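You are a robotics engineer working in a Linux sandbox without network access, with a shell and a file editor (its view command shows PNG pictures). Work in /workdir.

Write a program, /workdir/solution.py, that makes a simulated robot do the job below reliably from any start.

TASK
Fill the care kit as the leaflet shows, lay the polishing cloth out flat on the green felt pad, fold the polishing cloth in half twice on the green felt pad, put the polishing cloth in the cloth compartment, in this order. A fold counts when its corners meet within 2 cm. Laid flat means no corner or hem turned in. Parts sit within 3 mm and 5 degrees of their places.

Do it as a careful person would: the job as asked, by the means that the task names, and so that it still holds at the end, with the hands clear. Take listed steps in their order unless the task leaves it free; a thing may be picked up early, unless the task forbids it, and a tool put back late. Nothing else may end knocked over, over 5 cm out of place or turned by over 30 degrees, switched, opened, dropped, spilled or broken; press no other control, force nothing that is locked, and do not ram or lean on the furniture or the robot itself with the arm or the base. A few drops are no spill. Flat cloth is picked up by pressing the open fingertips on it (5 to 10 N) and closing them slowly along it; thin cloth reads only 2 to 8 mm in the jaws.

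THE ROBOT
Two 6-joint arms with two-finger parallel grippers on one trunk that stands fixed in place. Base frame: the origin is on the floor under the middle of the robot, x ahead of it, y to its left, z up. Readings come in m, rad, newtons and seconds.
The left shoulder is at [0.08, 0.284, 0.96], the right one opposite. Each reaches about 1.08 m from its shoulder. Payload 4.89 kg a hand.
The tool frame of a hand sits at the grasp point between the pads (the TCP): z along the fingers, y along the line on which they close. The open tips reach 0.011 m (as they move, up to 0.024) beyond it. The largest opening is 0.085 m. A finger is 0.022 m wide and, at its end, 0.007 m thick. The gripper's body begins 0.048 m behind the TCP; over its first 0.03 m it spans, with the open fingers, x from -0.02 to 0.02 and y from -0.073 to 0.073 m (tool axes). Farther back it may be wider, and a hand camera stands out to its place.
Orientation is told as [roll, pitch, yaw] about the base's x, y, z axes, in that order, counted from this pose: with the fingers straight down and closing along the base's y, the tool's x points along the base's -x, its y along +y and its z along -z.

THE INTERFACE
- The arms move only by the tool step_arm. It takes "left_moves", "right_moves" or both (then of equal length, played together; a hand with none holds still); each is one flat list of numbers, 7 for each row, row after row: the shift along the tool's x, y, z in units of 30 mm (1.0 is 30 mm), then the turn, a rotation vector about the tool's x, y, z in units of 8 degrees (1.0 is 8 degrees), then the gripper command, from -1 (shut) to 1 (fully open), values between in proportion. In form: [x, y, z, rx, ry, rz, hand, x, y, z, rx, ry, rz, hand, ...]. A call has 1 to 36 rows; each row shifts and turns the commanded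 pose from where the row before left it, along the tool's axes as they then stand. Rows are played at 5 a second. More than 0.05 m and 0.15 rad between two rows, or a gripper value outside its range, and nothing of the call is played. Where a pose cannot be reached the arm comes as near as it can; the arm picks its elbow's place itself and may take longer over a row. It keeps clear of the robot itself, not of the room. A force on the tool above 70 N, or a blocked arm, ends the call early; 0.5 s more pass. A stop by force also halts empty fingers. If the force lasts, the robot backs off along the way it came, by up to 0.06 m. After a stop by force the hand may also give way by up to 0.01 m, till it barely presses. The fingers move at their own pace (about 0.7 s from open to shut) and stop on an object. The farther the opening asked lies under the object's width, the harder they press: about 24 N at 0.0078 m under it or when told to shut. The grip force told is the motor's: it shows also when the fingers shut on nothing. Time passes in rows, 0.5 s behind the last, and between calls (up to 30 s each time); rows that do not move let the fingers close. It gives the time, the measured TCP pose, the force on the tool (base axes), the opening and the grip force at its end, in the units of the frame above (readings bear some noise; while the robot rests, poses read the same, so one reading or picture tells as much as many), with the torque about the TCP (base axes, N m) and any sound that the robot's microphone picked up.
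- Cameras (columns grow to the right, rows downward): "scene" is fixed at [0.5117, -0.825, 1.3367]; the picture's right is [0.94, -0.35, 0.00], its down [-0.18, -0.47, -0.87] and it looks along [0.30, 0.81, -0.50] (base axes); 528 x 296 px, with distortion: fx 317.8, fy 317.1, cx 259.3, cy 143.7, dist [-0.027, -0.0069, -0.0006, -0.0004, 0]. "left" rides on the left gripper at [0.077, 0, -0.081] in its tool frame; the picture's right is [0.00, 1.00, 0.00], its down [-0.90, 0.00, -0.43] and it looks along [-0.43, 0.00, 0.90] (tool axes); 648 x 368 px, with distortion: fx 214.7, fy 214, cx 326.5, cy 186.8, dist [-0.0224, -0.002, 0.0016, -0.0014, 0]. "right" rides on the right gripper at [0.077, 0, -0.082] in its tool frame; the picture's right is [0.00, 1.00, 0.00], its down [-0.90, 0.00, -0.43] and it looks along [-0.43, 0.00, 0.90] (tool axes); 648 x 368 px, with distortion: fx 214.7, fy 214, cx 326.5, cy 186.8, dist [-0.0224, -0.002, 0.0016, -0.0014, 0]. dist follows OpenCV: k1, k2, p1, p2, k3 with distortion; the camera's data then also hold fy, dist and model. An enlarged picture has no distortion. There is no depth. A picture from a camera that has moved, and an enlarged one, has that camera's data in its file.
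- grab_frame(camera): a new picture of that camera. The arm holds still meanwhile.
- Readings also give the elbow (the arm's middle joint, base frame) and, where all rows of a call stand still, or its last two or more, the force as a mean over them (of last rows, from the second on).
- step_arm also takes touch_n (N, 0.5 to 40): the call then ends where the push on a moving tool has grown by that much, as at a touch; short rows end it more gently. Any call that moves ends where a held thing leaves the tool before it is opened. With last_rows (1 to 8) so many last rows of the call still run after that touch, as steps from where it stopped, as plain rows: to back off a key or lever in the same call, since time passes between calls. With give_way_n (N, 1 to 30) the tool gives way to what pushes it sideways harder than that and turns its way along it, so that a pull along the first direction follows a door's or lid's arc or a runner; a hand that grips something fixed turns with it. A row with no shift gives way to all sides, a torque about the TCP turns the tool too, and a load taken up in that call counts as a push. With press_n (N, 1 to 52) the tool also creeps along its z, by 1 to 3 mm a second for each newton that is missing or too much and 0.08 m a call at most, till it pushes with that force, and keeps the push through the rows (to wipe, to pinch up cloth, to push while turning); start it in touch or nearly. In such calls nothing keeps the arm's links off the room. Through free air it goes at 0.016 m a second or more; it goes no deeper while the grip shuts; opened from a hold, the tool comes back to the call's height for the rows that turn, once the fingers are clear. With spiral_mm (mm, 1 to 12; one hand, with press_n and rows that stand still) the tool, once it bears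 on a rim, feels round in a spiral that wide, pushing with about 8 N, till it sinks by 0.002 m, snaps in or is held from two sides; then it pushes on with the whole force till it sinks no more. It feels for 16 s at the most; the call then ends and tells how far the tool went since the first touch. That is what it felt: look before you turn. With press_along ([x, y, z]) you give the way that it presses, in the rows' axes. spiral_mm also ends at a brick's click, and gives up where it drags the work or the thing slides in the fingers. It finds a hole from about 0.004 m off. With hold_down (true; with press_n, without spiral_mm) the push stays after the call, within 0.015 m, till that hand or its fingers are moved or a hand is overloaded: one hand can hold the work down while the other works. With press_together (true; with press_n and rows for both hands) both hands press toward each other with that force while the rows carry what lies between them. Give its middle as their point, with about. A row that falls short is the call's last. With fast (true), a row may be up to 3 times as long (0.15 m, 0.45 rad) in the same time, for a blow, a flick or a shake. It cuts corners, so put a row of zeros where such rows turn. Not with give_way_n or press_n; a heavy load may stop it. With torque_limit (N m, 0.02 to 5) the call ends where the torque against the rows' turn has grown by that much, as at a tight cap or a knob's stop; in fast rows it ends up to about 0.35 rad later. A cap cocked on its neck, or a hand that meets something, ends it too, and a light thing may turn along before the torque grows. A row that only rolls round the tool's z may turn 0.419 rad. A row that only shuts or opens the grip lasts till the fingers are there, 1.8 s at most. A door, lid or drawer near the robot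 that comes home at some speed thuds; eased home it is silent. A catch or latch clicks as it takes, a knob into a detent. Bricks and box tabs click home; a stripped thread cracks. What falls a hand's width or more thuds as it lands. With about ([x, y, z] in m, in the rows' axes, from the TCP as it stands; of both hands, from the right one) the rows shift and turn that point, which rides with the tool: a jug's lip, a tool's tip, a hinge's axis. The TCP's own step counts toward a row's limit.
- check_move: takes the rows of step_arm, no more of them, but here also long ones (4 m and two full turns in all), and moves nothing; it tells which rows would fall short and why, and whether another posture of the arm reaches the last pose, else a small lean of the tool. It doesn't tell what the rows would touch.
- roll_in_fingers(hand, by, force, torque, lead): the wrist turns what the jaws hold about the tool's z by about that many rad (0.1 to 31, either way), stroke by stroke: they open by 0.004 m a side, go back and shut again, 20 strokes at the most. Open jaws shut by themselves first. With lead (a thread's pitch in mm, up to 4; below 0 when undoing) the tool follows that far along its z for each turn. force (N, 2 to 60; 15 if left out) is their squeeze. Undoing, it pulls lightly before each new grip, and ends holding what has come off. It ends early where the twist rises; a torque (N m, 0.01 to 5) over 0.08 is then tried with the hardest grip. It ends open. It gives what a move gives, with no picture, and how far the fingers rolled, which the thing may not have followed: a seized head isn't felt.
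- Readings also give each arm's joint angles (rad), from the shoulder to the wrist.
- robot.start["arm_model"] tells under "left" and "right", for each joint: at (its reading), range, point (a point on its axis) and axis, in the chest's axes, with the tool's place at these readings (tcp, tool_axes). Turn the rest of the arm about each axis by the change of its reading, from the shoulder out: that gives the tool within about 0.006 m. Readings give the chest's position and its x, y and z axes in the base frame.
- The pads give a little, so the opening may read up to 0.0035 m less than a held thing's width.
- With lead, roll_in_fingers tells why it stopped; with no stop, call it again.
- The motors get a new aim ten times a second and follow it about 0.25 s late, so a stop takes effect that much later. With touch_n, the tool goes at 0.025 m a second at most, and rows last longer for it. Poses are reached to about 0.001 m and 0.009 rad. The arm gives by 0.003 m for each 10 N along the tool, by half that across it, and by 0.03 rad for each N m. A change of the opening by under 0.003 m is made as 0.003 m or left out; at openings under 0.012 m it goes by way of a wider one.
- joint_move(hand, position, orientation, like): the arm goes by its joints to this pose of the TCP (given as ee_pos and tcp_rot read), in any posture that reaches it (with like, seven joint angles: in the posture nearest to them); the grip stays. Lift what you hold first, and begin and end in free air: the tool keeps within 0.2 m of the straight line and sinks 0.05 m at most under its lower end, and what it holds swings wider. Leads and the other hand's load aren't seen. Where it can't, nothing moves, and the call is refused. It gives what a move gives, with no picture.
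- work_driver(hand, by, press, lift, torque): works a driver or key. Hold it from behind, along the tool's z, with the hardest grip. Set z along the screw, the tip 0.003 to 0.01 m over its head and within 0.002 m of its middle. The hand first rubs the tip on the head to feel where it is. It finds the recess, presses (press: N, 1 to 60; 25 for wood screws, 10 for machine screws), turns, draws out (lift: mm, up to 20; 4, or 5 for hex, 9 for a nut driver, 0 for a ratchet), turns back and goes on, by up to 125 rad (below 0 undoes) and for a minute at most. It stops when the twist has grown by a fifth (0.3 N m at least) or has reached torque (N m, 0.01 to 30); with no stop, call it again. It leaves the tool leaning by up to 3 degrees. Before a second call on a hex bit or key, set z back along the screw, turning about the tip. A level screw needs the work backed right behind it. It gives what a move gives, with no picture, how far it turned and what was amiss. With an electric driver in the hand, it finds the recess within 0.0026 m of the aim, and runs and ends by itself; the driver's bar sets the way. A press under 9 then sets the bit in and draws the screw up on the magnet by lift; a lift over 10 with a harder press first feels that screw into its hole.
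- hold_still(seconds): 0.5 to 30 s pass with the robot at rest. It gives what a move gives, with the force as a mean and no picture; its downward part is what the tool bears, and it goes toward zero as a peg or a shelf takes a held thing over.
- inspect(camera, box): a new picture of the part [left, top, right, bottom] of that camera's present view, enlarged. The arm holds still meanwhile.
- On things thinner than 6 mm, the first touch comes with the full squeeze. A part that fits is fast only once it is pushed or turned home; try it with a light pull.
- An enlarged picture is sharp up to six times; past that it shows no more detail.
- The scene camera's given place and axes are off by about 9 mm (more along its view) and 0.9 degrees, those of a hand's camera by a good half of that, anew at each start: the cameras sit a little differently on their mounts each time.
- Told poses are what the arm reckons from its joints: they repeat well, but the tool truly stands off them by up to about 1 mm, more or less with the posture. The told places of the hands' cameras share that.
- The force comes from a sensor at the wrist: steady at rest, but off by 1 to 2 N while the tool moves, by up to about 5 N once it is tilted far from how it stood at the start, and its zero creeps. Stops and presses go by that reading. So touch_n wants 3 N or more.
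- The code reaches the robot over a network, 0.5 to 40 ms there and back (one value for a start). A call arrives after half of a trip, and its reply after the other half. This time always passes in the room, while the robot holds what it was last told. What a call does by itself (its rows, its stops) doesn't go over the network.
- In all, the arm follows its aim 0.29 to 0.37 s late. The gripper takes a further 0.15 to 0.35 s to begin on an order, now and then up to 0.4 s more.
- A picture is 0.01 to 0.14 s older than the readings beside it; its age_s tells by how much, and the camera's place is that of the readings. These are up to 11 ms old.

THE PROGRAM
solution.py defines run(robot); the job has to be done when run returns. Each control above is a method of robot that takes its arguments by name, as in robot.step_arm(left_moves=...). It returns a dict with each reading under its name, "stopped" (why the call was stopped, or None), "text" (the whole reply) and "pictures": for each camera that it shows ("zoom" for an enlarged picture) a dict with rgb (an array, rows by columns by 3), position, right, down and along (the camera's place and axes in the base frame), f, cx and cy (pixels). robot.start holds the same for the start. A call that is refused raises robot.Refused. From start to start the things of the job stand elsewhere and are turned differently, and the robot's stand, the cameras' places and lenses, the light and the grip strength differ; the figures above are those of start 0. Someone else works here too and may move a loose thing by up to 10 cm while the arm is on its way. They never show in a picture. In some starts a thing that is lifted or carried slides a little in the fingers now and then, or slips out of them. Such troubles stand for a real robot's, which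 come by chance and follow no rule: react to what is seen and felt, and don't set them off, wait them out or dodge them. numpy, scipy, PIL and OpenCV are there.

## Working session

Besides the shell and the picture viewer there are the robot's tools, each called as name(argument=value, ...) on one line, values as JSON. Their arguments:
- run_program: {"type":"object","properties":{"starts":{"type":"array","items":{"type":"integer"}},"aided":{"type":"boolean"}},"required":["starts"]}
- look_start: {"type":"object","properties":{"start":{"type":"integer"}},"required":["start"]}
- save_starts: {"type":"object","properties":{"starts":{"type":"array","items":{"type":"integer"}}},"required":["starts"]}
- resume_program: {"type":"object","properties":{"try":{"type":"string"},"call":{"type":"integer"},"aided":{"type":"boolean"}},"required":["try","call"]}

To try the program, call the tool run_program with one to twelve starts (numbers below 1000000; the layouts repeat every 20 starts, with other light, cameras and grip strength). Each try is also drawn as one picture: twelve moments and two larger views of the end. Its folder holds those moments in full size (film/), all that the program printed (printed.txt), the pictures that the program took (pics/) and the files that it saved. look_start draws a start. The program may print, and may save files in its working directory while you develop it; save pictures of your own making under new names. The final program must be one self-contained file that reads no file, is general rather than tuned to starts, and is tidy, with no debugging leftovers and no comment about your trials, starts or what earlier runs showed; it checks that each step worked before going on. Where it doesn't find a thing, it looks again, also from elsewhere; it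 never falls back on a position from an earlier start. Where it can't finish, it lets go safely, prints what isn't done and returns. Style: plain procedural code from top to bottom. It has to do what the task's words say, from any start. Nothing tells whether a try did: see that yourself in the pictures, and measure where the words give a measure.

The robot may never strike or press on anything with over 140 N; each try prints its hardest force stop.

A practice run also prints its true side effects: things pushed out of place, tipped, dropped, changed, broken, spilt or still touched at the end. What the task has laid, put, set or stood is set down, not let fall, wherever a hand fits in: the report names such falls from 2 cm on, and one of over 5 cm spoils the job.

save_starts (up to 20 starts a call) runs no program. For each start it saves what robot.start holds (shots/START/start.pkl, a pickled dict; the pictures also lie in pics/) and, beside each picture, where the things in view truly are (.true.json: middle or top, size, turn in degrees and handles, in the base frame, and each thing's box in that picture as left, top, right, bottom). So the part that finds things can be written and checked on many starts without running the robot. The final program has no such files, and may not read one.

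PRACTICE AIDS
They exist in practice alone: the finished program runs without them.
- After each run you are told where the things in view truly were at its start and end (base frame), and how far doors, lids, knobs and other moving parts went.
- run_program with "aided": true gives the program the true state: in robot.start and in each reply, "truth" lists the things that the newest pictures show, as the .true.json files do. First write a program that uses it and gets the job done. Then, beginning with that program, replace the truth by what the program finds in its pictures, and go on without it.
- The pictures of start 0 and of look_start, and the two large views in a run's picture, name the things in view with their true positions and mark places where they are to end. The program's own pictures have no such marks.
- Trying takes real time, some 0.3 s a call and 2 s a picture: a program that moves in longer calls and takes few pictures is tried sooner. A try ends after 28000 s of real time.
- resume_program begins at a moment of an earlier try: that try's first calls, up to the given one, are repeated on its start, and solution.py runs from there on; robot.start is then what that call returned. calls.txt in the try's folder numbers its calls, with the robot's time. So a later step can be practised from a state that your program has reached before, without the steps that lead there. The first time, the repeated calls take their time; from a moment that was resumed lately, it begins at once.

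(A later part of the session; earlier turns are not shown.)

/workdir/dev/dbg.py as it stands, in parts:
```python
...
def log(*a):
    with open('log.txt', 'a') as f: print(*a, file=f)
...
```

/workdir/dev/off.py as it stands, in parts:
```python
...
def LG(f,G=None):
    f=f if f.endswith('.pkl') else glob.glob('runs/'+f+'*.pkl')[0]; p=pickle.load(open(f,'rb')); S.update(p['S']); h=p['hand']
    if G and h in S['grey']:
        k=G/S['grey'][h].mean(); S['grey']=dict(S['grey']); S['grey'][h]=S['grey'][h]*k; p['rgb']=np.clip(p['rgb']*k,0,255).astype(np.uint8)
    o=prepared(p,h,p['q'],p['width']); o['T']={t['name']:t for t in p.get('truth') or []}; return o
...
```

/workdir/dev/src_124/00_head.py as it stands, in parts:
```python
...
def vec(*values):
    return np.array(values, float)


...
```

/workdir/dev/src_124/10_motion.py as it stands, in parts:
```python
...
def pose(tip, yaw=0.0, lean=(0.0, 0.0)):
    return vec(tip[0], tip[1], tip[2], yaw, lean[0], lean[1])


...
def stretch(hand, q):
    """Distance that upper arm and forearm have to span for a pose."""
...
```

```bash
cd /workdir && for s in 419 424 430 429 425 422 423; do echo == $s; grep -n '^   !\|left the tool' runs/126_start$s/log.txt | grep -v sight_tray | cut -c1-150 | head -42; done
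```

```text
== 419
41:   ! DROP wax tin over [-0.039, 0.005, 0.075]
62:   ! lump wax tin ([0.877, -0.21, 0.767], [0.048, 0.048, 0.052]) [0.874, -0.216, 0.762]
71:   ! lump wax tin ([0.872, -0.219, 0.774], [0.056, 0.056, 0.064]) [0.874, -0.216, 0.762]
72:   ! grasp ([0.873, -0.219, 0.743, 1.396, 0.0, 0.0], np.float64(0.067))
82:   ! fetch True
94:   ! lying wax tin [0.787, 0.079, 0.742, 0.112] 0.33 [0.776, 0.077, 0.759]
103:#81 t=122.9 carry/<genexpr> r q=[0.776, 0.0785, 0.8098, 0.7, 0.0918, 0.0773] F=[0.0, 0.5, -1.7] w=0.0446 stopped in row 3 (right hand): the held t
118:   ! lying wax tin [0.765, 0.078, 0.742, 3.115] 0.34 [0.776, 0.076, 0.759]
136:   ! ok wax tin 129
168:   ! DROP wax brush wall [-0.101, -0.082, 0.097]
183:   ! lying wax brush [0.671, -0.499, 0.739, 5.696] 0.0 [0.703, -0.345, 0.762]
186:   ! lying wax brush [0.702, -0.344, 0.739, 3.059] 0.8 [0.703, -0.345, 0.762]
191:#147 t=225.3 search_for/stand_up r q=[0.7112, -0.2079, 0.8793, -1.9345, 0.3268, 0.0686] F=[0.5, 0.7, -0.8] w=0.0187 stopped in row 14 (right hand)
194:   ! stand_up wax brush False
217:   ! lump wax brush 0 [0.743, -0.417, 0.022]
230:   ! lying wax brush [0.67, -0.5, 0.739, 5.785] 0.0 [0.743, -0.417, 0.022]
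241:   ! lump wax brush ([0.679, -0.501, 0.763], [0.04, 0.064, 0.064]) [0.743, -0.417, 0.022]
250:   ! lump wax brush ([0.673, -0.507, 0.756], [0.038, 0.044, 0.042]) [0.743, -0.417, 0.022]
251:   ! grasp ([0.674, -0.507, 0.738, 1.222, 0.0, 0.0], np.float64(0.054))
256:   ! fetch False
269:   ! lying wax brush [0.665, -0.507, 0.739, -0.226] 0.0 [0.743, -0.417, 0.022]
279:   ! lump wax brush ([0.677, -0.508, 0.759], [0.048, 0.04, 0.044]) [0.743, -0.417, 0.022]
288:   ! lump wax brush ([0.673, -0.506, 0.756], [0.04, 0.042, 0.04]) [0.743, -0.417, 0.022]
289:   ! grasp ([0.674, -0.506, 0.741, 1.396, 0.0, 0.0], np.float64(0.057))
294:   ! fetch False
318:   ! lump wax brush 0 [0.743, -0.417, 0.022]
331:   ! lying wax brush [0.669, -0.5, 0.739, 5.763] 0.0 [0.743, -0.417, 0.022]
341:   ! lump wax brush ([0.679, -0.505, 0.76], [0.04, 0.06, 0.064]) [0.743, -0.417, 0.022]
350:   ! lump wax brush ([0.673, -0.507, 0.755], [0.038, 0.044, 0.036]) [0.743, -0.417, 0.022]
351:   ! grasp ([0.674, -0.507, 0.738, 1.222, 0.0, 0.0], np.float64(0.054))
356:   ! fetch False
373:   ! lying wax brush [0.67, -0.503, 0.739, 2.978] 0.0 [0.743, -0.417, 0.022]
383:   ! lump wax brush ([0.676, -0.508, 0.758], [0.048, 0.044, 0.044]) [0.743, -0.417, 0.022]
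392:   ! lump wax brush ([0.673, -0.507, 0.756], [0.038, 0.042, 0.04]) [0.743, -0.417, 0.022]
393:   ! grasp ([0.673, -0.515, 0.742, 1.222, 0.0, 0.0], np.float64(0.056))
398:   ! fetch False
403:   ! STUCK wax brush
== 424
41:   ! DROP wax tin over [-0.036, -0.072, 0.075]
62:   ! lump wax tin ([0.826, -0.339, 0.781], [0.052, 0.056, 0.044]) [0.826, -0.34, 0.769]
71:   ! lump wax tin ([0.827, -0.34, 0.78], [0.058, 0.058, 0.048]) [0.826, -0.34, 0.769]
72:   ! grasp ([0.826, -0.34, 0.758, -1.571, 0.0, 0.0], np.float64(0.066))
82:   ! fetch True
94:   ! lying wax tin [0.722, 0.018, 0.742, 4.198] 0.33 [0.725, 0.025, 0.759]
112:   ! ok wax tin 107
140:   ! DROP wax brush wall [-0.107, -0.092, 0.096]
155:   ! lying wax brush [0.723, -0.362, 0.739, 3.13] 0.8 [0.723, -0.362, 0.762]
160:#124 t=203.9 search_for/stand_up r q=[0.7345, -0.3618, 0.8735, -2.9715, 0.4915, 0.0863] F=[0.8, 1.3, 0.6] w=0.0192 stopped in row 5 (right hand): 
163:   ! stand_up wax brush False
179:   ! lying wax brush [0.663, -0.318, 0.739, 3.302] 0.8 [0.663, -0.317, 0.762]
190:   ! stand_up wax brush True
241:   ! ok wax brush 150
308:   ! DROP black wax stick over [-0.021, -0.16, 0.129]
322:   ! lying black wax stick [0.831, 0.043, 0.742, 0.0] 0.0 [0.829, -0.394, 0.771]
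325:   ! lying black wax stick [0.961, 0.087, 0.742, 1.475] 0.26 [0.829, -0.394, 0.771]
328:   ! lying black wax stick [0.931, -0.09, 0.739, 1.476] 0.29 [0.829, -0.394, 0.771]
339:   ! lump black wax stick ([0.828, -0.394, 0.774], [0.02, 0.056, 0.02]) [0.829, -0.394, 0.771]
348:   ! lump black wax stick ([0.83, -0.397, 0.776], [0.024, 0.06, 0.038]) [0.829, -0.394, 0.771]
349:   ! grasp ([0.827, -0.384, 0.765, -1.047, 0.0, 0.0], np.float64(0.031))
359:   ! fetch True
372:   ! lying black wax stick [0.734, 0.016, 0.742, 2.092] 0.53 [0.733, 0.016, 0.752]
376:   ! lying black wax stick [0.734, 0.016, 0.742, 2.092] 0.62 [0.733, 0.016, 0.752]
386:   ! stand_up black wax stick True
403:   ! ok black wax stick 138
== 430
57:   ! DROP cork block over [-0.079, -0.012, 0.074]
79:   ! lump cork block ([0.783, -0.281, 0.785], [0.084, 0.048, 0.08]) [0.783, -0.282, 0.789]
88:   ! lump cork block ([0.785, -0.28, 0.784], [0.088, 0.054, 0.08]) [0.783, -0.282, 0.789]
89:   ! grasp ([0.785, -0.281, 0.76, 0.0, 0.0, 0.0], np.float64(0.062))
99:   ! fetch True
126:   ! ok cork block 101
138:   ! DROP wax brush wall [-0.011, -0.179, 0.098]
153:   ! lying wax brush [0.912, -0.499, 0.74, 5.046] 0.82 [0.91, -0.499, 0.762]
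157:   ! lying wax brush [0.911, -0.499, 0.74, 5.049] 0.8 [0.91, -0.499, 0.762]
162:#124 t=202.2 search_for/stand_up r q=[0.6602, 0.0051, 0.8663, 0.005, 0.197, 0.001] F=[0.2, 0.4, -1.0] w=0.0 stopped in row 26 (right hand): the he
165:   ! stand_up wax brush False
175:   ! lump wax brush 0 [0.446, -0.158, 0.022]
195:   ! lump wax brush 0 [0.446, -0.158, 0.022]
215:   ! lump wax brush 0 [0.446, -0.158, 0.022]
235:   ! lump wax brush 0 [0.446, -0.158, 0.022]
255:   ! lump wax brush 0 [0.446, -0.158, 0.022]
275:   ! lump wax brush 0 [0.446, -0.158, 0.022]
295:   ! lump wax brush 0 [0.446, -0.158, 0.022]
296:   ! STUCK wax brush
== 429
57:   ! DROP cork block over [-0.089, -0.037, 0.075]
79:   ! lump cork block ([0.769, -0.359, 0.785], [0.084, 0.052, 0.084]) [0.774, -0.358, 0.789]
88:   ! lump cork block ([0.772, -0.357, 0.781], [0.09, 0.06, 0.082]) [0.774, -0.358, 0.789]
89:   ! grasp ([0.772, -0.357, 0.771, 0.0, 0.0, 0.0], np.float64(0.062))
100:   ! fetch True
127:   ! ok cork block 107
139:   ! DROP wax brush wall [-0.126, -0.097, 0.098]
154:   ! lying wax brush [0.734, -0.474, 0.739, 4.598] 0.76 [0.733, -0.473, 0.762]
160:   ! stand_up wax brush False
177:   ! lying wax brush [0.733, -0.475, 0.739, 4.598] 0.78 [0.733, -0.473, 0.762]
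183:   ! stand_up wax brush False
200:   ! lying wax brush [0.733, -0.474, 0.739, 4.598] 0.78 [0.733, -0.473, 0.762]
206:   ! stand_up wax brush False
216:   ! lump wax brush ([0.732, -0.486, 0.768], [0.028, 0.036, 0.056]) [0.733, -0.473, 0.762]
225:   ! lump wax brush ([0.734, -0.478, 0.761], [0.046, 0.05, 0.05]) [0.733, -0.473, 0.762]
226:   ! grasp ([0.734, -0.481, 0.741, 0.175, 0.0, 0.0], np.float64(0.055))
231:   ! fetch False
248:   ! lying wax brush [0.733, -0.474, 0.739, 4.596] 0.78 [0.733, -0.473, 0.762]
254:   ! stand_up wax brush False
264:   ! lump wax brush ([0.729, -0.485, 0.767], [0.032, 0.04, 0.056]) [0.733, -0.473, 0.762]
273:   ! lump wax brush ([0.734, -0.479, 0.761], [0.046, 0.042, 0.05]) [0.733, -0.473, 0.762]
274:   ! grasp ([0.733, -0.481, 0.742, -0.349, 0.0, 0.0], np.float64(0.054))
279:   ! fetch False
296:   ! lying wax brush [0.733, -0.475, 0.739, 4.595] 0.76 [0.733, -0.473, 0.762]
302:   ! stand_up wax brush False
312:   ! lump wax brush ([0.732, -0.486, 0.77], [0.028, 0.036, 0.052]) [0.733, -0.473, 0.762]
321:   ! lump wax brush ([0.733, -0.479, 0.76], [0.048, 0.046, 0.05]) [0.733, -0.473, 0.762]
322:   ! grasp ([0.732, -0.482, 0.741, -0.349, 0.0, 0.0], np.float64(0.054))
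327:   ! fetch False
344:   ! lying wax brush [0.733, -0.474, 0.739, 4.598] 0.78 [0.733, -0.473, 0.762]
350:   ! stand_up wax brush False
360:   ! lump wax brush ([0.732, -0.486, 0.767], [0.028, 0.036, 0.056]) [0.733, -0.473, 0.762]
369:   ! lump wax brush ([0.734, -0.479, 0.761], [0.048, 0.046, 0.052]) [0.733, -0.473, 0.762]
370:   ! grasp ([0.734, -0.481, 0.741, 0.175, 0.0, 0.0], np.float64(0.054))
375:   ! fetch False
392:   ! lying wax brush [0.733, -0.474, 0.739, 4.599] 0.78 [0.733, -0.473, 0.762]
398:   ! stand_up wax brush False
408:   ! lump wax brush ([0.729, -0.485, 0.767], [0.032, 0.036, 0.056]) [0.733, -0.473, 0.762]
417:   ! lump wax brush ([0.734, -0.479, 0.761], [0.046, 0.044, 0.05]) [0.733, -0.473, 0.762]
418:   ! grasp ([0.734, -0.482, 0.741, 0.175, 0.0, 0.0], np.float64(0.055))
423:   ! fetch False
428:   ! STUCK wax brush
== 425
57:   ! DROP cork block wall [-0.112, 0.013, 0.075]
79:   ! lump cork block ([0.803, -0.258, 0.775], [0.08, 0.056, 0.068]) [0.806, -0.259, 0.774]
88:   ! lump cork block ([0.804, -0.258, 0.773], [0.084, 0.06, 0.068]) [0.806, -0.259, 0.774]
89:   ! grasp ([0.804, -0.259, 0.772, 0.0, 0.0, 0.0], np.float64(0.068))
99:   ! fetch True
132:   ! ok cork block 97
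149:   ! lying wax brush [0.704, -0.314, 0.739, 5.117] 0.81 [0.705, -0.317, 0.762]
159:   ! stand_up wax brush True
171:   ! DROP wax brush over [0.0, -0.044, 0.097]
186:   ! lying wax brush [0.621, -0.296, 0.739, 2.248] 0.0 [0.862, -0.306, 0.805]
189:   ! lying wax brush [0.625, -0.29, 0.739, 2.72] 0.0 [0.862, -0.306, 0.805]
199:   ! lump wax brush ([0.627, -0.294, 0.758], [0.056, 0.044, 0.044]) [0.862, -0.306, 0.805]
208:   ! lump wax brush ([0.63, -0.296, 0.758], [0.058, 0.048, 0.048]) [0.862, -0.306, 0.805]
209:   ! grasp ([0.629, -0.297, 0.739, -1.222, 0.0, 0.0], np.float64(0.054))
219:   ! fetch True
232:   ! lying wax brush [0.725, 0.029, 0.742, 4.756] 0.0 [0.862, -0.306, 0.805]
242:   ! lump wax brush ([0.717, 0.026, 0.769], [0.036, 0.052, 0.064]) [0.862, -0.306, 0.805]
251:   ! lump wax brush ([0.726, 0.017, 0.764], [0.046, 0.072, 0.064]) [0.862, -0.306, 0.805]
252:   ! grasp ([0.726, 0.017, 0.75, -0.698, 0.0, 0.0], np.float64(0.055))
263:   ! fetch True
276:   ! lying wax brush [0.734, 0.022, 0.742, 2.477] 0.0 [0.862, -0.306, 0.805]
279:   ! lying wax brush [0.728, 0.015, 0.742, 5.621] 0.0 [0.862, -0.306, 0.805]
290:   ! lump wax brush ([0.719, 0.018, 0.77], [0.06, 0.068, 0.072]) [0.862, -0.306, 0.805]
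299:   ! lump wax brush ([0.729, 0.02, 0.76], [0.068, 0.062, 0.054]) [0.862, -0.306, 0.805]
300:   ! grasp ([0.73, 0.02, 0.741, -1.222, 0.0, 0.0], np.float64(0.055))
310:   ! fetch True
323:   ! lying wax brush [0.717, 0.033, 0.742, 1.651] 0.0 [0.862, -0.306, 0.805]
333:   ! lump wax brush ([0.712, 0.029, 0.776], [0.032, 0.044, 0.064]) [0.862, -0.306, 0.805]
342:   ! lump wax brush ([0.722, 0.025, 0.765], [0.046, 0.068, 0.068]) [0.862, -0.306, 0.805]
343:   ! grasp ([0.724, 0.025, 0.747, 1.396, 0.0, 0.0], np.float64(0.055))
354:   ! fetch True
367:   ! lying wax brush [0.719, 0.024, 0.742, 1.314] 0.0 [0.862, -0.306, 0.805]
377:   ! lump wax brush ([0.871, -0.304, 0.804], [0.024, 0.032, 0.064]) [0.862, -0.306, 0.805]
386:   ! lump wax brush ([0.867, -0.308, 0.816], [0.032, 0.028, 0.076]) [0.862, -0.306, 0.805]
387:   ! grasp ([0.867, -0.308, 0.795, -0.873, 0.0, 0.0], np.float64(0.064))
397:   ! fetch True
410:   ! lying wax brush [0.657, 0.04, 0.742, 2.961] 0.8 [0.659, 0.038, 0.765]
421:   ! stand_up wax brush True
439:   ! ok wax brush 401
456:   ! lying oil bottle [0.727, 0.037, 0.742, 1.39] 0.68 [0.728, 0.034, 0.76]
466:   ! stand_up oil bottle True
478:   ! DROP oil bottle over [-0.097, 0.06, 0.095]
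== 422
57:   ! DROP cork block over [-0.069, -0.021, 0.075]
79:   ! lump cork block ([0.844, -0.241, 0.789], [0.084, 0.052, 0.08]) [0.843, -0.242, 0.789]
88:   ! lump cork block ([0.843, -0.242, 0.786], [0.088, 0.058, 0.086]) [0.843, -0.242, 0.789]
89:   ! grasp ([0.843, -0.243, 0.76, -0.175, 0.0, 0.0], np.float64(0.063))
99:   ! fetch True
127:   ! ok cork block 95
139:   ! DROP wax brush wall [-0.119, -0.098, 0.096]
154:   ! lying wax brush [0.685, -0.347, 0.74, 0.602] 0.8 [0.684, -0.347, 0.762]
164:   ! stand_up wax brush True
181:   ! ok wax brush 74
242:   ! DROP black wax stick over [-0.073, -0.1, 0.129]
256:   ! lying black wax stick [0.989, 0.197, 0.743, 5.145] 0.33 [0.825, -0.287, 0.771]
266:   ! lump black wax stick ([0.826, -0.291, 0.778], [0.012, 0.056, 0.032]) [0.825, -0.287, 0.771]
275:   ! lump black wax stick ([0.826, -0.287, 0.778], [0.016, 0.058, 0.036]) [0.825, -0.287, 0.771]
276:   ! grasp ([0.826, -0.287, 0.777, 1.396, 0.0, 0.0], np.float64(0.029))
282:   ! fetch False
302:   ! lump black wax stick ([0.831, -0.291, 0.786], [0.016, 0.056, 0.056]) [0.831, -0.287, 0.771]
311:   ! lump black wax stick ([0.831, -0.288, 0.776], [0.02, 0.058, 0.032]) [0.831, -0.287, 0.771]
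312:   ! grasp ([0.831, -0.288, 0.777, -1.396, 0.0, 0.0], np.float64(0.029))
318:   ! fetch False
331:   ! lying black wax stick [1.003, 0.181, 0.743, 1.544] 0.26 [0.831, -0.287, 0.771]
334:   ! lying black wax stick [0.849, 0.169, 0.743, 2.502] 0.0 [0.831, -0.287, 0.771]
344:   ! lump black wax stick ([0.832, -0.29, 0.785], [0.016, 0.056, 0.048]) [0.831, -0.287, 0.771]
353:   ! lump black wax stick ([0.831, -0.288, 0.776], [0.02, 0.056, 0.032]) [0.831, -0.287, 0.771]
354:   ! grasp ([0.832, -0.288, 0.777, -1.396, 0.0, 0.0], np.float64(0.03))
360:   ! fetch False
373:   ! lying black wax stick [0.989, 0.194, 0.743, 2.047] 0.33 [0.829, -0.287, 0.771]
376:   ! lying black wax stick [0.966, -0.026, 0.74, 0.105] 0.0 [0.829, -0.287, 0.771]
386:   ! lump black wax stick ([0.83, -0.287, 0.776], [0.016, 0.048, 0.028]) [0.829, -0.287, 0.771]
395:   ! lump black wax stick ([0.83, -0.288, 0.776], [0.022, 0.058, 0.03]) [0.829, -0.287, 0.771]
396:   ! grasp ([0.831, -0.288, 0.778, -1.396, 0.0, 0.0], np.float64(0.031))
402:   ! fetch False
422:   ! lump black wax stick ([0.827, -0.287, 0.78], [0.02, 0.052, 0.032]) [0.828, -0.287, 0.771]
431:   ! lump black wax stick ([0.829, -0.288, 0.777], [0.024, 0.058, 0.034]) [0.828, -0.287, 0.771]
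432:   ! grasp ([0.832, -0.288, 0.778, -1.571, 0.0, 0.0], np.float64(0.032))
438:   ! fetch False
451:   ! lying black wax stick [1.006, 0.192, 0.743, 1.61] 0.3 [0.832, -0.287, 0.771]
454:   ! lying black wax stick [0.844, 0.178, 0.743, 2.352] 0.0 [0.832, -0.287, 0.771]
457:   ! lying black wax stick [0.685, 0.201, 0.743, 0.158] 0.0 [0.832, -0.287, 0.771]
467:   ! lump black wax stick ([0.832, -0.292, 0.788], [0.016, 0.056, 0.064]) [0.832, -0.287, 0.771]
476:   ! lump black wax stick ([0.831, -0.288, 0.777], [0.018, 0.058, 0.032]) [0.832, -0.287, 0.771]
477:   ! grasp ([0.833, -0.288, 0.777, -1.571, 0.0, 0.0], np.float64(0.028))
== 423
89:   ! DROP oil bottle over [-0.085, -0.075, 0.096]
111:   ! lump oil bottle ([0.816, -0.295, 0.788], [0.092, 0.028, 0.048]) [0.818, -0.296, 0.793]
120:   ! lump oil bottle ([0.828, -0.295, 0.79], [0.096, 0.032, 0.054]) [0.818, -0.296, 0.793]
121:   ! grasp ([0.837, -0.288, 0.777, -0.873, 0.0, 0.0], np.float64(0.044))
126:   ! fetch False
146:   ! lump oil bottle ([0.819, -0.295, 0.785], [0.092, 0.032, 0.048]) [0.818, -0.296, 0.793]
155:   ! lump oil bottle ([0.826, -0.295, 0.79], [0.096, 0.032, 0.052]) [0.818, -0.296, 0.793]
156:   ! grasp ([0.837, -0.286, 0.775, -0.873, 0.0, 0.0], np.float64(0.045))
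161:   ! fetch False
181:   ! lump oil bottle ([0.819, -0.295, 0.788], [0.092, 0.028, 0.056]) [0.818, -0.296, 0.793]
190:   ! lump oil bottle ([0.828, -0.295, 0.789], [0.096, 0.03, 0.052]) [0.818, -0.296, 0.793]
191:   ! grasp ([0.838, -0.286, 0.776, -0.873, 0.0, 0.0], np.float64(0.044))
196:   ! fetch False
216:   ! lump oil bottle ([0.815, -0.295, 0.788], [0.092, 0.028, 0.052]) [0.818, -0.296, 0.793]
225:   ! lump oil bottle ([0.828, -0.295, 0.789], [0.098, 0.032, 0.054]) [0.818, -0.296, 0.793]
226:   ! grasp ([0.838, -0.287, 0.776, -0.873, 0.0, 0.0], np.float64(0.044))
231:   ! fetch False
251:   ! lump oil bottle ([0.82, -0.295, 0.785], [0.092, 0.028, 0.048]) [0.818, -0.296, 0.793]
260:   ! lump oil bottle ([0.826, -0.295, 0.79], [0.096, 0.032, 0.052]) [0.818, -0.296, 0.793]
261:   ! grasp ([0.837, -0.304, 0.776, 0.873, 0.0, 0.0], np.float64(0.045))
266:   ! fetch False
286:   ! lump oil bottle ([0.819, -0.296, 0.788], [0.092, 0.028, 0.056]) [0.818, -0.296, 0.793]
295:   ! lump oil bottle ([0.827, -0.295, 0.79], [0.098, 0.032, 0.052]) [0.818, -0.296, 0.793]
296:   ! grasp ([0.838, -0.304, 0.777, 0.873, 0.0, 0.0], np.float64(0.044))
301:   ! fetch False
321:   ! lump oil bottle ([0.817, -0.295, 0.788], [0.096, 0.028, 0.048]) [0.818, -0.296, 0.793]
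330:   ! lump oil bottle ([0.828, -0.295, 0.789], [0.096, 0.03, 0.052]) [0.818, -0.296, 0.793]
331:   ! grasp ([0.837, -0.303, 0.776, 0.873, 0.0, 0.0], np.float64(0.045))
336:   ! fetch False
337:   ! STUCK oil bottle
```

```bash
cd /workdir && ls runs/126_start419 | head -80 | tr '\n' ' '; sed -n 186,194p runs/126_start419/log.txt | cut -c1-220; sed -n 250,256p runs/126_start419/log.txt | cut -c1-220; echo; sed -n 154,161p runs/126_start429/log.txt | cut -c1-220; sed -n 225,231p runs/126_start429/log.txt | cut -c1-220; echo; sed -n 120,127p runs/126_start423/log.txt | cut -c1-220; cat dev/mp.py
```

```text
001_survey.pkl 002_sight_tray.pkl 003_survey.pkl 004_survey.pkl 005_survey.pkl 006_survey.pkl 007_survey.pkl 008_survey.pkl 009_overview.pkl 010_overview.pkl 011_overview.pkl 012_pick_part.pkl 013_sight_tray.pkl 014_overview.pkl 015_overview.pkl 016_overview.pkl 017_look_down.pkl 018_look_down.pkl 019_look_down.pkl 020_look_closely.pkl 021_look_closely.pkl 022_look_closely.pkl 023_look_closely.pkl 024_sight_tray.pkl 025_overview.pkl 026_overview.pkl 027_overview.pkl 028_look_closely.pkl 029_pick_part.pkl 030_sight_tray.pkl 031_overview.pkl 032_overview.pkl 033_overview.pkl 034_look_closely.pkl 035_pick_part.pkl 036_pack_part.pkl 037_pick_part.pkl 038_pack_part.pkl 039_pick_part.pkl 040_pick_part.pkl 041_sight_tray.pkl 042_overview.pkl 043_overview.pkl 044_overview.pkl 045_look_closely.pkl 046_look_closely.pkl 047_pick_part.pkl 048_sight_tray.pkl 049_overview.pkl 050_overview.pkl 051_overview.pkl 052_look_down.pkl 053_look_down.pkl 054_look_down.pkl 055_sight_tray.pkl 056_overview.pkl 057_overview.pkl 058_overview.pkl 059_look_closely.pkl 060_look_down.pkl 061_look_down.pkl 062_look_down.pkl 063_look_closely.pkl 064_look_closely.pkl 065_look_closely.pkl 066_look_closely.pkl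 067_sight_tray.pkl 068_overview.pkl 069_overview.pkl 070_overview.pkl 071_look_closely.pkl 072_look_down.pkl 073_look_down.pkl 074_look_down.pkl 075_look_closely.pkl 076_look_closely.pkl 077_look_closely.pkl 078_look_closely.pkl 079_pick_part.pkl 080_sight_tray.pkl    ! lying wax brush [0.702, -0.344, 0.739, 3.059] 0.8 [0.703, -0.345, 0.762]
   fit wax brush [0.6954, -0.3438, 0.7386, 0.0] 0.34 err [-7.6, 1.2] [0.703, -0.345, 0.762]
#144 t=217.1 search_for/stand_up r q=[0.6852, -0.3497, 0.8041, -2.9447, 0.4934, 0.1031] F=[0.1, 1.2, -1.3] w=0.0601  
#145 t=220.1 search_for/stand_up r q=[0.713, -0.3441, 0.7515, -2.9438, 0.4898, 0.0954] F=[-0.4, 0.7, -1.2] w=0.0601  
#146 t=222.1 stand_up/set_grip r q=[0.7132, -0.3441, 0.7513, -2.9455, 0.4849, 0.0944] F=[-0.7, 0.2, -1.1] w=0.0443  
#147 t=225.3 search_for/stand_up r q=[0.7112, -0.2079, 0.8793, -1.9345, 0.3268, 0.0686] F=[0.5, 0.7, -0.8] w=0.0187 stopped in row 14 (right hand): the held thing left the tool; the commanded pose is now th ['heard: thud
#148 t=227.1 stand_up/set_grip r q=[0.7112, -0.2075, 0.879, -1.9348, 0.3274, 0.0705] F=[0.5, 0.5, -1.0] w=0.0598  ['heard: thud, thud']
#149 t=231.9 search_for/stand_up r q=[0.695, -0.2109, 0.8793, 0.002, -0.004, -0.003] F=[-0.6, 1.0, -0.3] w=0.0598  
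   ! stand_up wax brush False
   ! lump wax brush ([0.673, -0.507, 0.756], [0.038, 0.044, 0.042]) [0.743, -0.417, 0.022]
   ! grasp ([0.674, -0.507, 0.738, 1.222, 0.0, 0.0], np.float64(0.054))
#190 t=289.4 search_for/fetch_stray r q=[0.6733, -0.5078, 0.788, 1.225, -0.0036, -0.004] F=[-0.6, 0.8, 0.3] w=0.0544  
#191 t=291.0 search_for/fetch_stray r q=[0.6742, -0.5075, 0.7709, 1.225, -0.0036, -0.004] F=[-0.1, 0.9, 1.0] w=0.0544 stopped in row 6 (right hand): the force on the tool changed by as much as was asked; the  
#192 t=292.9 fetch_stray/set_grip r q=[0.6742, -0.5064, 0.7708, 1.225, -0.0036, -0.004] F=[0.0, 0.4, 0.2] w=0.0544  
#193 t=294.1 fetch_stray/rise r q=[0.6741, -0.5061, 0.8835, 1.225, -0.0012, 0.0026] F=[0.1, 1.1, -0.6] w=0.0544  
   ! fetch False

   ! lying wax brush [0.734, -0.474, 0.739, 4.598] 0.76 [0.733, -0.473, 0.762]
   fit wax brush [0.7322, -0.4809, 0.7385, 0.0] 0.38 err [-0.8, -7.9] [0.733, -0.473, 0.762]
#120 t=198.8 search_for/stand_up r q=[0.7341, -0.4704, 0.8106, -1.6911, 0.0087, 0.0554] F=[0.3, 0.2, 0.1] w=0.0596  
#121 t=201.6 search_for/stand_up r q=[0.7352, -0.4684, 0.7698, -1.6911, 0.0114, 0.053] F=[-0.4, 0.4, 0.1] w=0.0596 stopped in row 11 (right hand): the force on the tool changed by as much as was asked; the 
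#122 t=202.7 stand_up/set_grip r q=[0.7351, -0.4684, 0.7699, -1.691, 0.0056, 0.0467] F=[-0.3, 0.3, 0.4] w=0.0596  
#123 t=206.8 search_for/stand_up r q=[0.7343, -0.471, 0.8783, 0.007, -0.002, -0.0] F=[-0.8, 0.4, -0.5] w=0.0596  
   ! stand_up wax brush False
   plan {'turn': 0.0, 'along': 0.0, 'width': 0.028, 'lean': 0.0, 'end': 0.0, 'start': 0.0, 'open': 0.048, 'room': 0.014}
   ! lump wax brush ([0.734, -0.478, 0.761], [0.046, 0.05, 0.05]) [0.733, -0.473, 0.762]
   ! grasp ([0.734, -0.481, 0.741, 0.175, 0.0, 0.0], np.float64(0.055))
#170 t=280.3 search_for/fetch_stray r q=[0.7347, -0.4799, 0.7913, 0.173, 0.0037, 0.0078] F=[0.1, -0.4, -0.5] w=0.0544  
#171 t=281.9 search_for/fetch_stray r q=[0.7351, -0.4799, 0.7792, 0.173, 0.0053, 0.0101] F=[-0.5, 0.1, 0.9] w=0.0548 stopped in row 5 (right hand): the force on the tool changed by as much as was asked; the  
#172 t=283.0 fetch_stray/set_grip r q=[0.735, -0.4799, 0.7795, 0.173, -0.0005, 0.003] F=[-0.4, 0.3, -0.1] w=0.0548  
#173 t=284.3 fetch_stray/rise r q=[0.735, -0.4796, 0.8829, 0.173, -0.0005, 0.003] F=[0.1, 0.5, -0.9] w=0.0548  
   ! fetch False

   ! lump oil bottle ([0.828, -0.295, 0.79], [0.096, 0.032, 0.054]) [0.818, -0.296, 0.793]
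   ! grasp ([0.837, -0.288, 0.777, -0.873, 0.0, 0.0], np.float64(0.044))
#93 t=140.3 search_for/fetch_stray r q=[0.8373, -0.2882, 0.8281, -0.878, -0.0001, 0.0064] F=[0.1, 0.0, 0.3] w=0.0436  
#94 t=142.2 search_for/fetch_stray r q=[0.8368, -0.2882, 0.8077, -0.876, -0.0035, -0.0068] F=[-0.5, 0.2, 1.5] w=0.0436 stopped in row 7 (right hand): the force on the tool changed by as much as was asked; the  
#95 t=143.3 fetch_stray/set_grip r q=[0.8368, -0.2881, 0.8077, -0.876, -0.0019, -0.0055] F=[-0.6, 0.5, 0.7] w=0.0436  
#96 t=144.3 fetch_stray/rise r q=[0.8366, -0.2883, 0.8839, -0.876, 0.0009, -0.0058] F=[-0.4, 0.8, -0.7] w=0.0436  
   ! fetch False
#97 t=146.4 search_for/sight_tray r q=[0.7119, -0.2193, 0.9803, -0.0003, -0.097, 0.007] F=[0.0, 0.7, -1.1] w=0.0436  
import cv2,numpy as np,sys,glob,pickle
# usage: mp.py cols width glob...   (pkl pictures, turned upright)
cols=int(sys.argv[1]); W=int(sys.argv[2]); ims=[]
for g in sys.argv[3:]:
    for f in sorted(glob.glob('runs/'+g+'.pkl')):
        im=np.ascontiguousarray(pickle.load(open(f,'rb'))['rgb'][::-1,::-1,::-1]); h,w=im.shape[:2]
        im=cv2.resize(im,(W,int(W*368/648)),interpolation=cv2.INTER_AREA); cv2.putText(im,f[5:-4].replace('_start',' '),(3,12),0,0.4,(255,0,255)); ims.append(im)
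while len(ims)%cols: ims.append(ims[0]*0)
cv2.imwrite('v/a.png',np.vstack([np.hstack(ims[i:i+cols]) for i in range(0,len(ims),cols)]))
```

```bash
cd /workdir && grep -n 'PIC' runs/126_start429/log.txt | sed -n 30,62p | awk '{printf "%s %s; ",$1,$3}'; grep -n 'PIC' runs/126_start423/log.txt | sed -n 18,32p | awk '{printf "%s %s; ",$1,$3}';  grep -n 'PIC' runs/126_start422/log.txt | sed -n 56,72p | awk '{printf "%s %s; ",$1,$3}'; cat runs/126_start419/printed.txt | head -30
```

```text
113:#88 030_pick_part; 120:#94 031_pack_part; 130:#100 032_pick_part; 143:#111 033_sight_tray; 146:#113 034_overview; 148:#115 035_overview; 150:#117 036_overview; 153:#119 037_look_closely; 163:#125 038_pick_part; 166:#127 039_sight_tray; 169:#129 040_overview; 171:#131 041_overview; 173:#133 042_overview; 176:#135 043_look_closely; 186:#141 044_pick_part; 189:#143 045_sight_tray; 192:#145 046_overview; 194:#147 047_overview; 196:#149 048_overview; 199:#151 049_look_closely; 208:#157 050_look_down; 211:#159 051_look_down; 214:#161 052_look_down; 218:#163 053_look_closely; 220:#165 054_look_closely; 222:#167 055_look_closely; 224:#169 056_look_closely; 234:#175 057_pick_part; 237:#177 058_sight_tray; 240:#179 059_overview; 242:#181 060_overview; 244:#183 061_overview; 247:#185 062_look_closely; 80:#61 018_pick_part; 93:#72 019_sight_tray; 96:#74 020_overview; 98:#76 021_overview; 100:#78 022_overview; 103:#80 023_look_down; 106:#82 024_look_down; 109:#84 025_look_down; 113:#86 026_look_closely; 115:#88 027_look_closely; 117:#90 028_look_closely; 119:#92 029_look_closely; 128:#98 030_sight_tray; 131:#100 031_overview; 133:#102 032_overview; 270:#206 056_look_closely; 272:#208 057_look_closely; 274:#210 058_look_closely; 284:#217 059_sight_tray; 287:#219 060_overview; 289:#221 061_overview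; 291:#223 062_overview; 294:#225 063_look_down; 297:#227 064_look_down; 300:#229 065_look_down; 304:#231 066_look_closely; 306:#233 067_look_closely; 308:#235 068_look_closely; 310:#237 069_look_closely; 320:#244 070_sight_tray; 323:#246 071_overview; 325:#248 072_overview; The job is done.
! DROP wax tin over [-0.039, 0.005, 0.075]
! fetch True
! #81 t=122.9 carry/<genexpr> r q=[0.776, 0.078  w=0.0446 stopped in row 3 (right hand): the held thing left the tool;
! ok wax tin 129
! DROP wax brush wall [-0.101, -0.082, 0.097]
! #147 t=225.3 search_for/stand_up r q=[0.7112,  w=0.0187 stopped in row 14 (right hand): the held thing left the tool
! stand_up wax brush False
! fetch False
! fetch False
! fetch False
! fetch False
! STUCK wax brush
= kit 436 probes 11 worst 791
= end True [[-2, 5, -4], [-10, -9, 0], [6, 5, -3], 'max', 16]
648 1052
```

```bash
cd /workdir && python3 dev/mp.py 3 520 '126_start429/037*' '126_start429/055*' '126_start429/056*' '126_start419/046*' '126_start419/065*' '126_start419/066*' '126_start423/02[689]*' '126_start422/05[578]*' '126_start427/01[78]*' '126_start420/017*'
```

```text
(no output)
```

View /workdir/v/a.png

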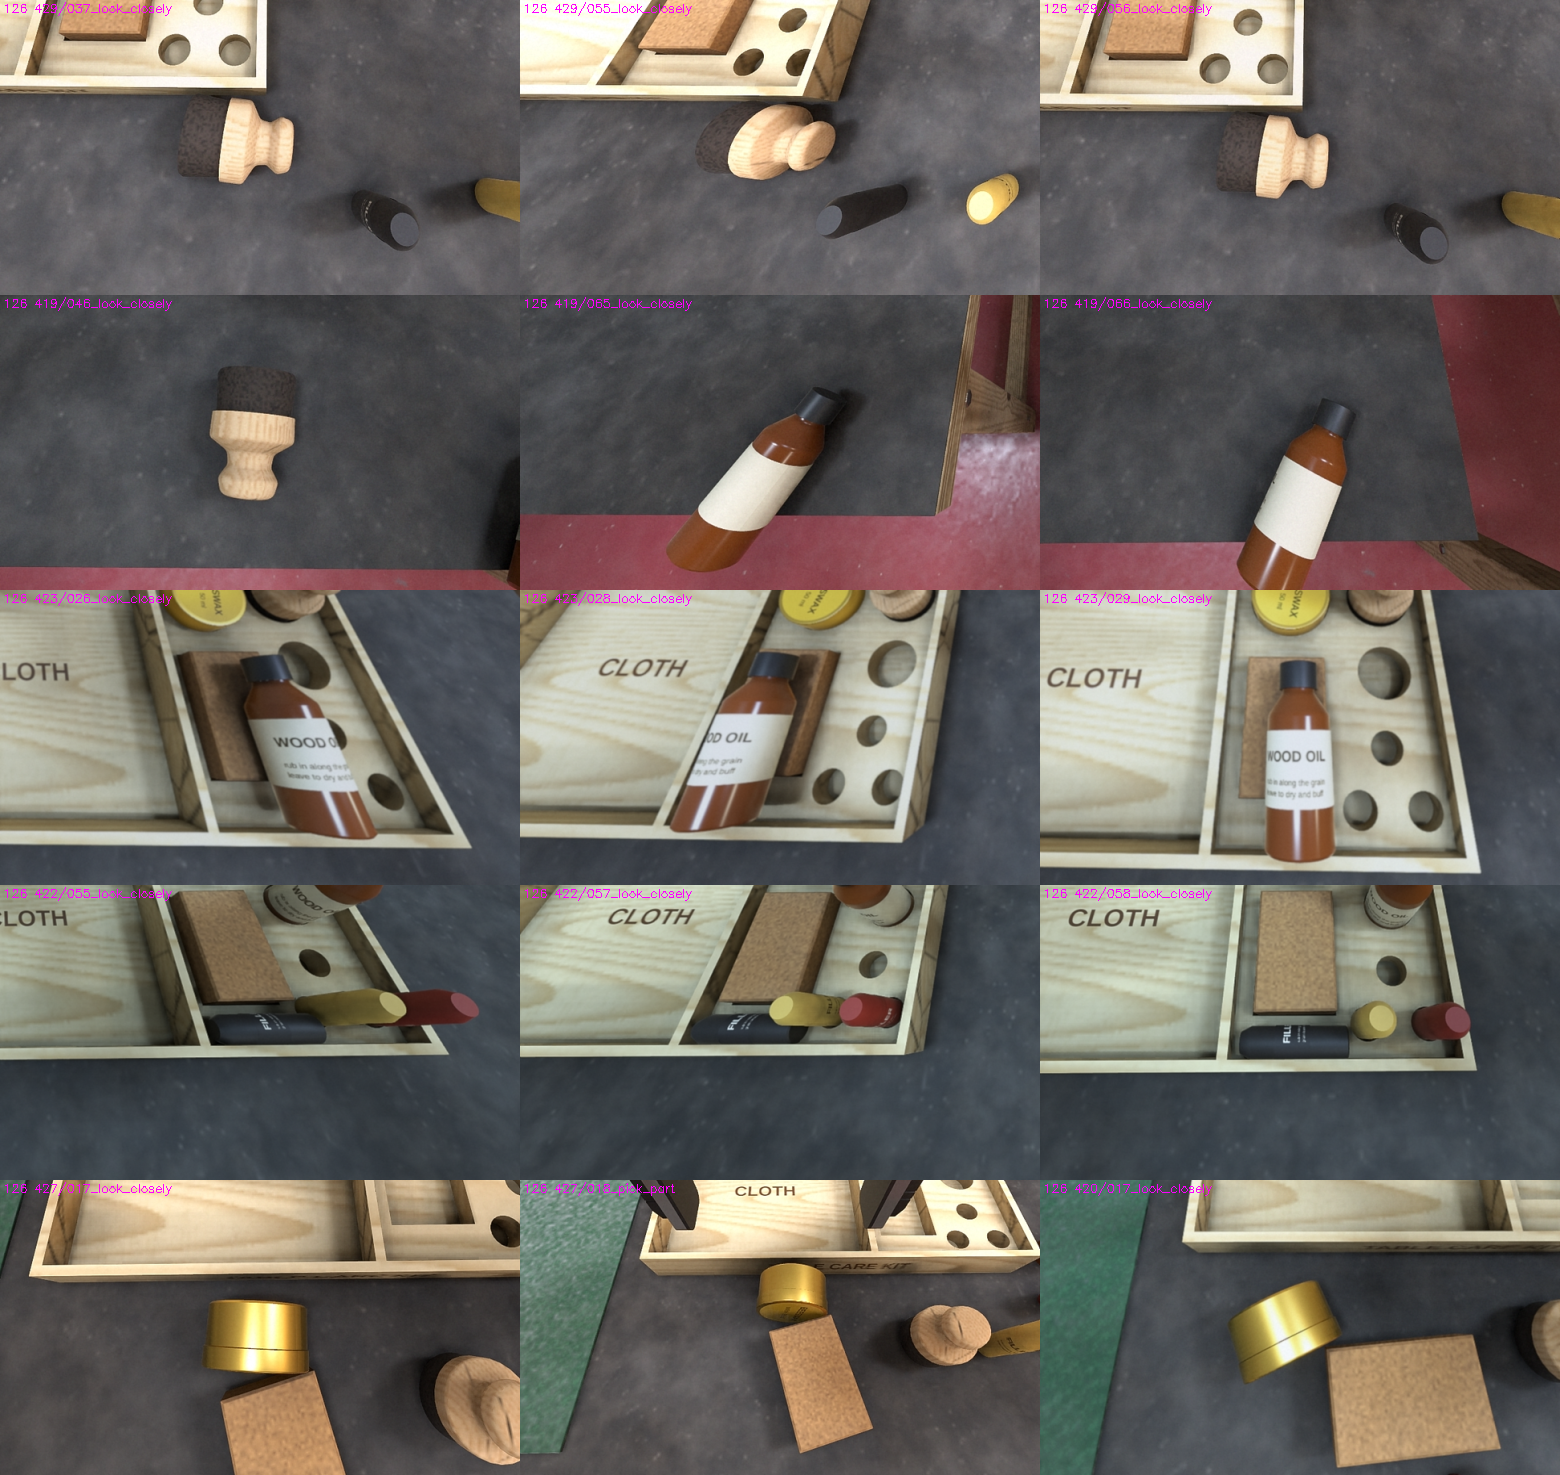

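```bash
cd /workdir && grep -H 'left the tool' runs/126_start*/log.txt | cut -c1-175; echo; grep -h '   fit wax tin' runs/1[0-2]*_start*/log.txt | awk '{for(i=1;i<=NF;i++) if($i=="err") print $(i-1)}' | sort -n | uniq -c | tr '\n' ';'; echo; for n in 'cork block' 'wax brush' 'oil bottle' 'red wax stick' 'yellow wax stick' 'black wax stick'; do echo $n; grep -h "   fit $n" runs/1[0-2]*_start*/log.txt | awk '{for(i=1;i<=NF;i++) if($i=="err") printf "%.1f\n", $(i-1)}' | sort -n | uniq -c | tr '\n' ';' | tr -s ' '; echo; done; python3 - <<'E'
exec(open('dev/off.py').read())
import re
P=set()
for f in glob.glob('runs/12[0-6]*/log.txt'):
    m=re.search(r"survey \{'pad': \[(.*?)\]",open(f).read())
    if m: P.add((int(f.split('start')[1].split('/')[0])%20,)+tuple(np.round(eval(m.group(1))[:2],2)))
p=LG(glob.glob('runs/126_start421/009*.pkl')[0])
for k,x,y in sorted(P):
    print(k,x,y,[round(max(stretch('right',pose(vec(x+dx,y+dy,0.76+z))) for z in (0,0.1)),3) for dx,dy in((-0.07,-0.09),(-0.11,-0.12),(-0.14,-0.11))])
E
```

```text
runs/126_start419/log.txt:#81 t=122.9 carry/<genexpr> r q=[0.776, 0.0785, 0.8098, 0.7, 0.0918, 0.0773] F=[0.0, 0.5, -1.7] w=0.0446 stopped in row 3 (right hand): the held thin
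runs/126_start419/log.txt:#147 t=225.3 search_for/stand_up r q=[0.7112, -0.2079, 0.8793, -1.9345, 0.3268, 0.0686] F=[0.5, 0.7, -0.8] w=0.0187 stopped in row 14 (right hand): t
runs/126_start424/log.txt:#124 t=203.9 search_for/stand_up r q=[0.7345, -0.3618, 0.8735, -2.9715, 0.4915, 0.0863] F=[0.8, 1.3, 0.6] w=0.0192 stopped in row 5 (right hand): the
runs/126_start430/log.txt:#124 t=202.2 search_for/stand_up r q=[0.6602, 0.0051, 0.8663, 0.005, 0.197, 0.001] F=[0.2, 0.4, -1.0] w=0.0 stopped in row 26 (right hand): the held 

     22 0.0;      1 0.14;      1 0.24;      1 0.35;      1 0.37;      1 0.38;      2 0.4;      2 0.42;      2 0.43;      2 0.44;      2 0.45;      3 0.47;      1 0.48;      2 0.49;      2 0.5;      2 0.52;      3 0.53;      5 0.54;      2 0.55;      2 0.56;      2 0.58;      1 0.6;      1 0.61;      1 0.62;      1 0.64;      1 0.65;      2 0.67;      3 0.68;      2 0.69;      2 0.71;      1 0.73;      1 0.74;      1 0.75;      9 0.76;      1 0.77;      3 0.78;      9 0.79;     12 0.8;      5 0.81;     12 0.82;      4 0.83;     18 0.84;      9 0.86;      1 0.88;      2 0.89;      2 0.91;      2 0.92;      2 0.93;      1 0.94;      1 0.97;      8 1.0;
cork block
 3 0.3; 2 0.4; 1 0.5; 2 0.6; 6 0.7; 14 0.8; 65 0.9; 6 1.0;
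wax brush
 3 0.0; 1 0.2; 20 0.3; 32 0.4; 8 0.5; 1 0.6; 58 0.8; 22 0.9; 4 1.0;
oil bottle
 3 0.4; 1 0.5; 12 0.8; 66 0.9; 4 1.0;
red wax stick
 1 0.0; 1 0.6; 1 0.7; 75 1.0;
yellow wax stick
 1 0.0; 3 0.4; 1 0.6; 2 0.7; 3 0.8; 4 0.9; 64 1.0;
black wax stick
 1 0.0; 3 0.3; 4 0.4; 1 0.5; 5 0.7; 24 0.8; 27 0.9; 16 1.0;
0 0.84 0.21 [np.float64(0.799), np.float64(0.75), np.float64(0.733)]
0 0.85 0.21 [np.float64(0.807), np.float64(0.758), np.float64(0.74)]
1 0.84 0.21 [np.float64(0.799), np.float64(0.75), np.float64(0.733)]
1 0.84 0.22 [np.float64(0.805), np.float64(0.756), np.float64(0.739)]
1 0.85 0.22 [np.float64(0.813), np.float64(0.764), np.float64(0.746)]
2 0.84 0.16 [np.float64(0.77), np.float64(0.721), np.float64(0.702)]
2 0.84 0.17 [np.float64(0.776), np.float64(0.726), np.float64(0.708)]
2 0.85 0.16 [np.float64(0.778), np.float64(0.729), np.float64(0.71)]
2 0.85 0.17 [np.float64(0.784), np.float64(0.735), np.float64(0.716)]
3 0.79 0.17 [np.float64(0.736), np.float64(0.687), np.float64(0.669)]
3 0.8 0.16 [np.float64(0.738), np.float64(0.689), np.float64(0.671)]
4 0.79 0.11 [np.float64(0.702), np.float64(0.652), np.float64(0.634)]
4 0.8 0.12 [np.float64(0.715), np.float64(0.666), np.float64(0.647)]
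5 0.79 0.11 [np.float64(0.702), np.float64(0.652), np.float64(0.634)]
5 0.79 0.12 [np.float64(0.707), np.float64(0.658), np.float64(0.639)]
6 0.79 0.16 [np.float64(0.73), np.float64(0.681), np.float64(0.663)]
6 0.79 0.17 [np.float64(0.736), np.float64(0.687), np.float64(0.669)]
7 0.79 0.16 [np.float64(0.73), np.float64(0.681), np.float64(0.663)]
7 0.8 0.17 [np.float64(0.744), np.float64(0.694), np.float64(0.677)]
8 0.84 0.16 [np.float64(0.77), np.float64(0.721), np.float64(0.702)]
8 0.84 0.17 [np.float64(0.776), np.float64(0.726), np.float64(0.708)]
9 0.79 0.06 [np.float64(0.675), np.float64(0.627), np.float64(0.606)]
10 0.78 0.1 [np.float64(0.688), np.float64(0.639), np.float64(0.62)]
10 0.79 0.12 [np.float64(0.707), np.float64(0.658), np.float64(0.639)]
10 0.8 0.12 [np.float64(0.715), np.float64(0.666), np.float64(0.647)]
11 0.79 0.21 [np.float64(0.76), np.float64(0.711), np.float64(0.695)]
11 0.8 0.22 [np.float64(0.774), np.float64(0.725), np.float64(0.709)]
12 0.79 0.11 [np.float64(0.702), np.float64(0.652), np.float64(0.634)]
12 0.79 0.12 [np.float64(0.707), np.float64(0.658), np.float64(0.639)]
12 0.8 0.12 [np.float64(0.715), np.float64(0.666), np.float64(0.647)]
13 0.8 0.12 [np.float64(0.715), np.float64(0.666), np.float64(0.647)]
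14 0.79 0.12 [np.float64(0.707), np.float64(0.658), np.float64(0.639)]
14 0.8 0.11 [np.float64(0.71), np.float64(0.661), np.float64(0.642)]
15 0.8 0.12 [np.float64(0.715), np.float64(0.666), np.float64(0.647)]
16 0.8 0.12 [np.float64(0.715), np.float64(0.666), np.float64(0.647)]
17 0.79 0.12 [np.float64(0.707), np.float64(0.658), np.float64(0.639)]
17 0.8 0.12 [np.float64(0.715), np.float64(0.666), np.float64(0.647)]
18 0.79 0.11 [np.float64(0.702), np.float64(0.652), np.float64(0.634)]
18 0.79 0.12 [np.float64(0.707), np.float64(0.658), np.float64(0.639)]
19 0.84 0.16 [np.float64(0.77), np.float64(0.721), np.float64(0.702)]
19 0.84 0.17 [np.float64(0.776), np.float64(0.726), np.float64(0.708)]
```

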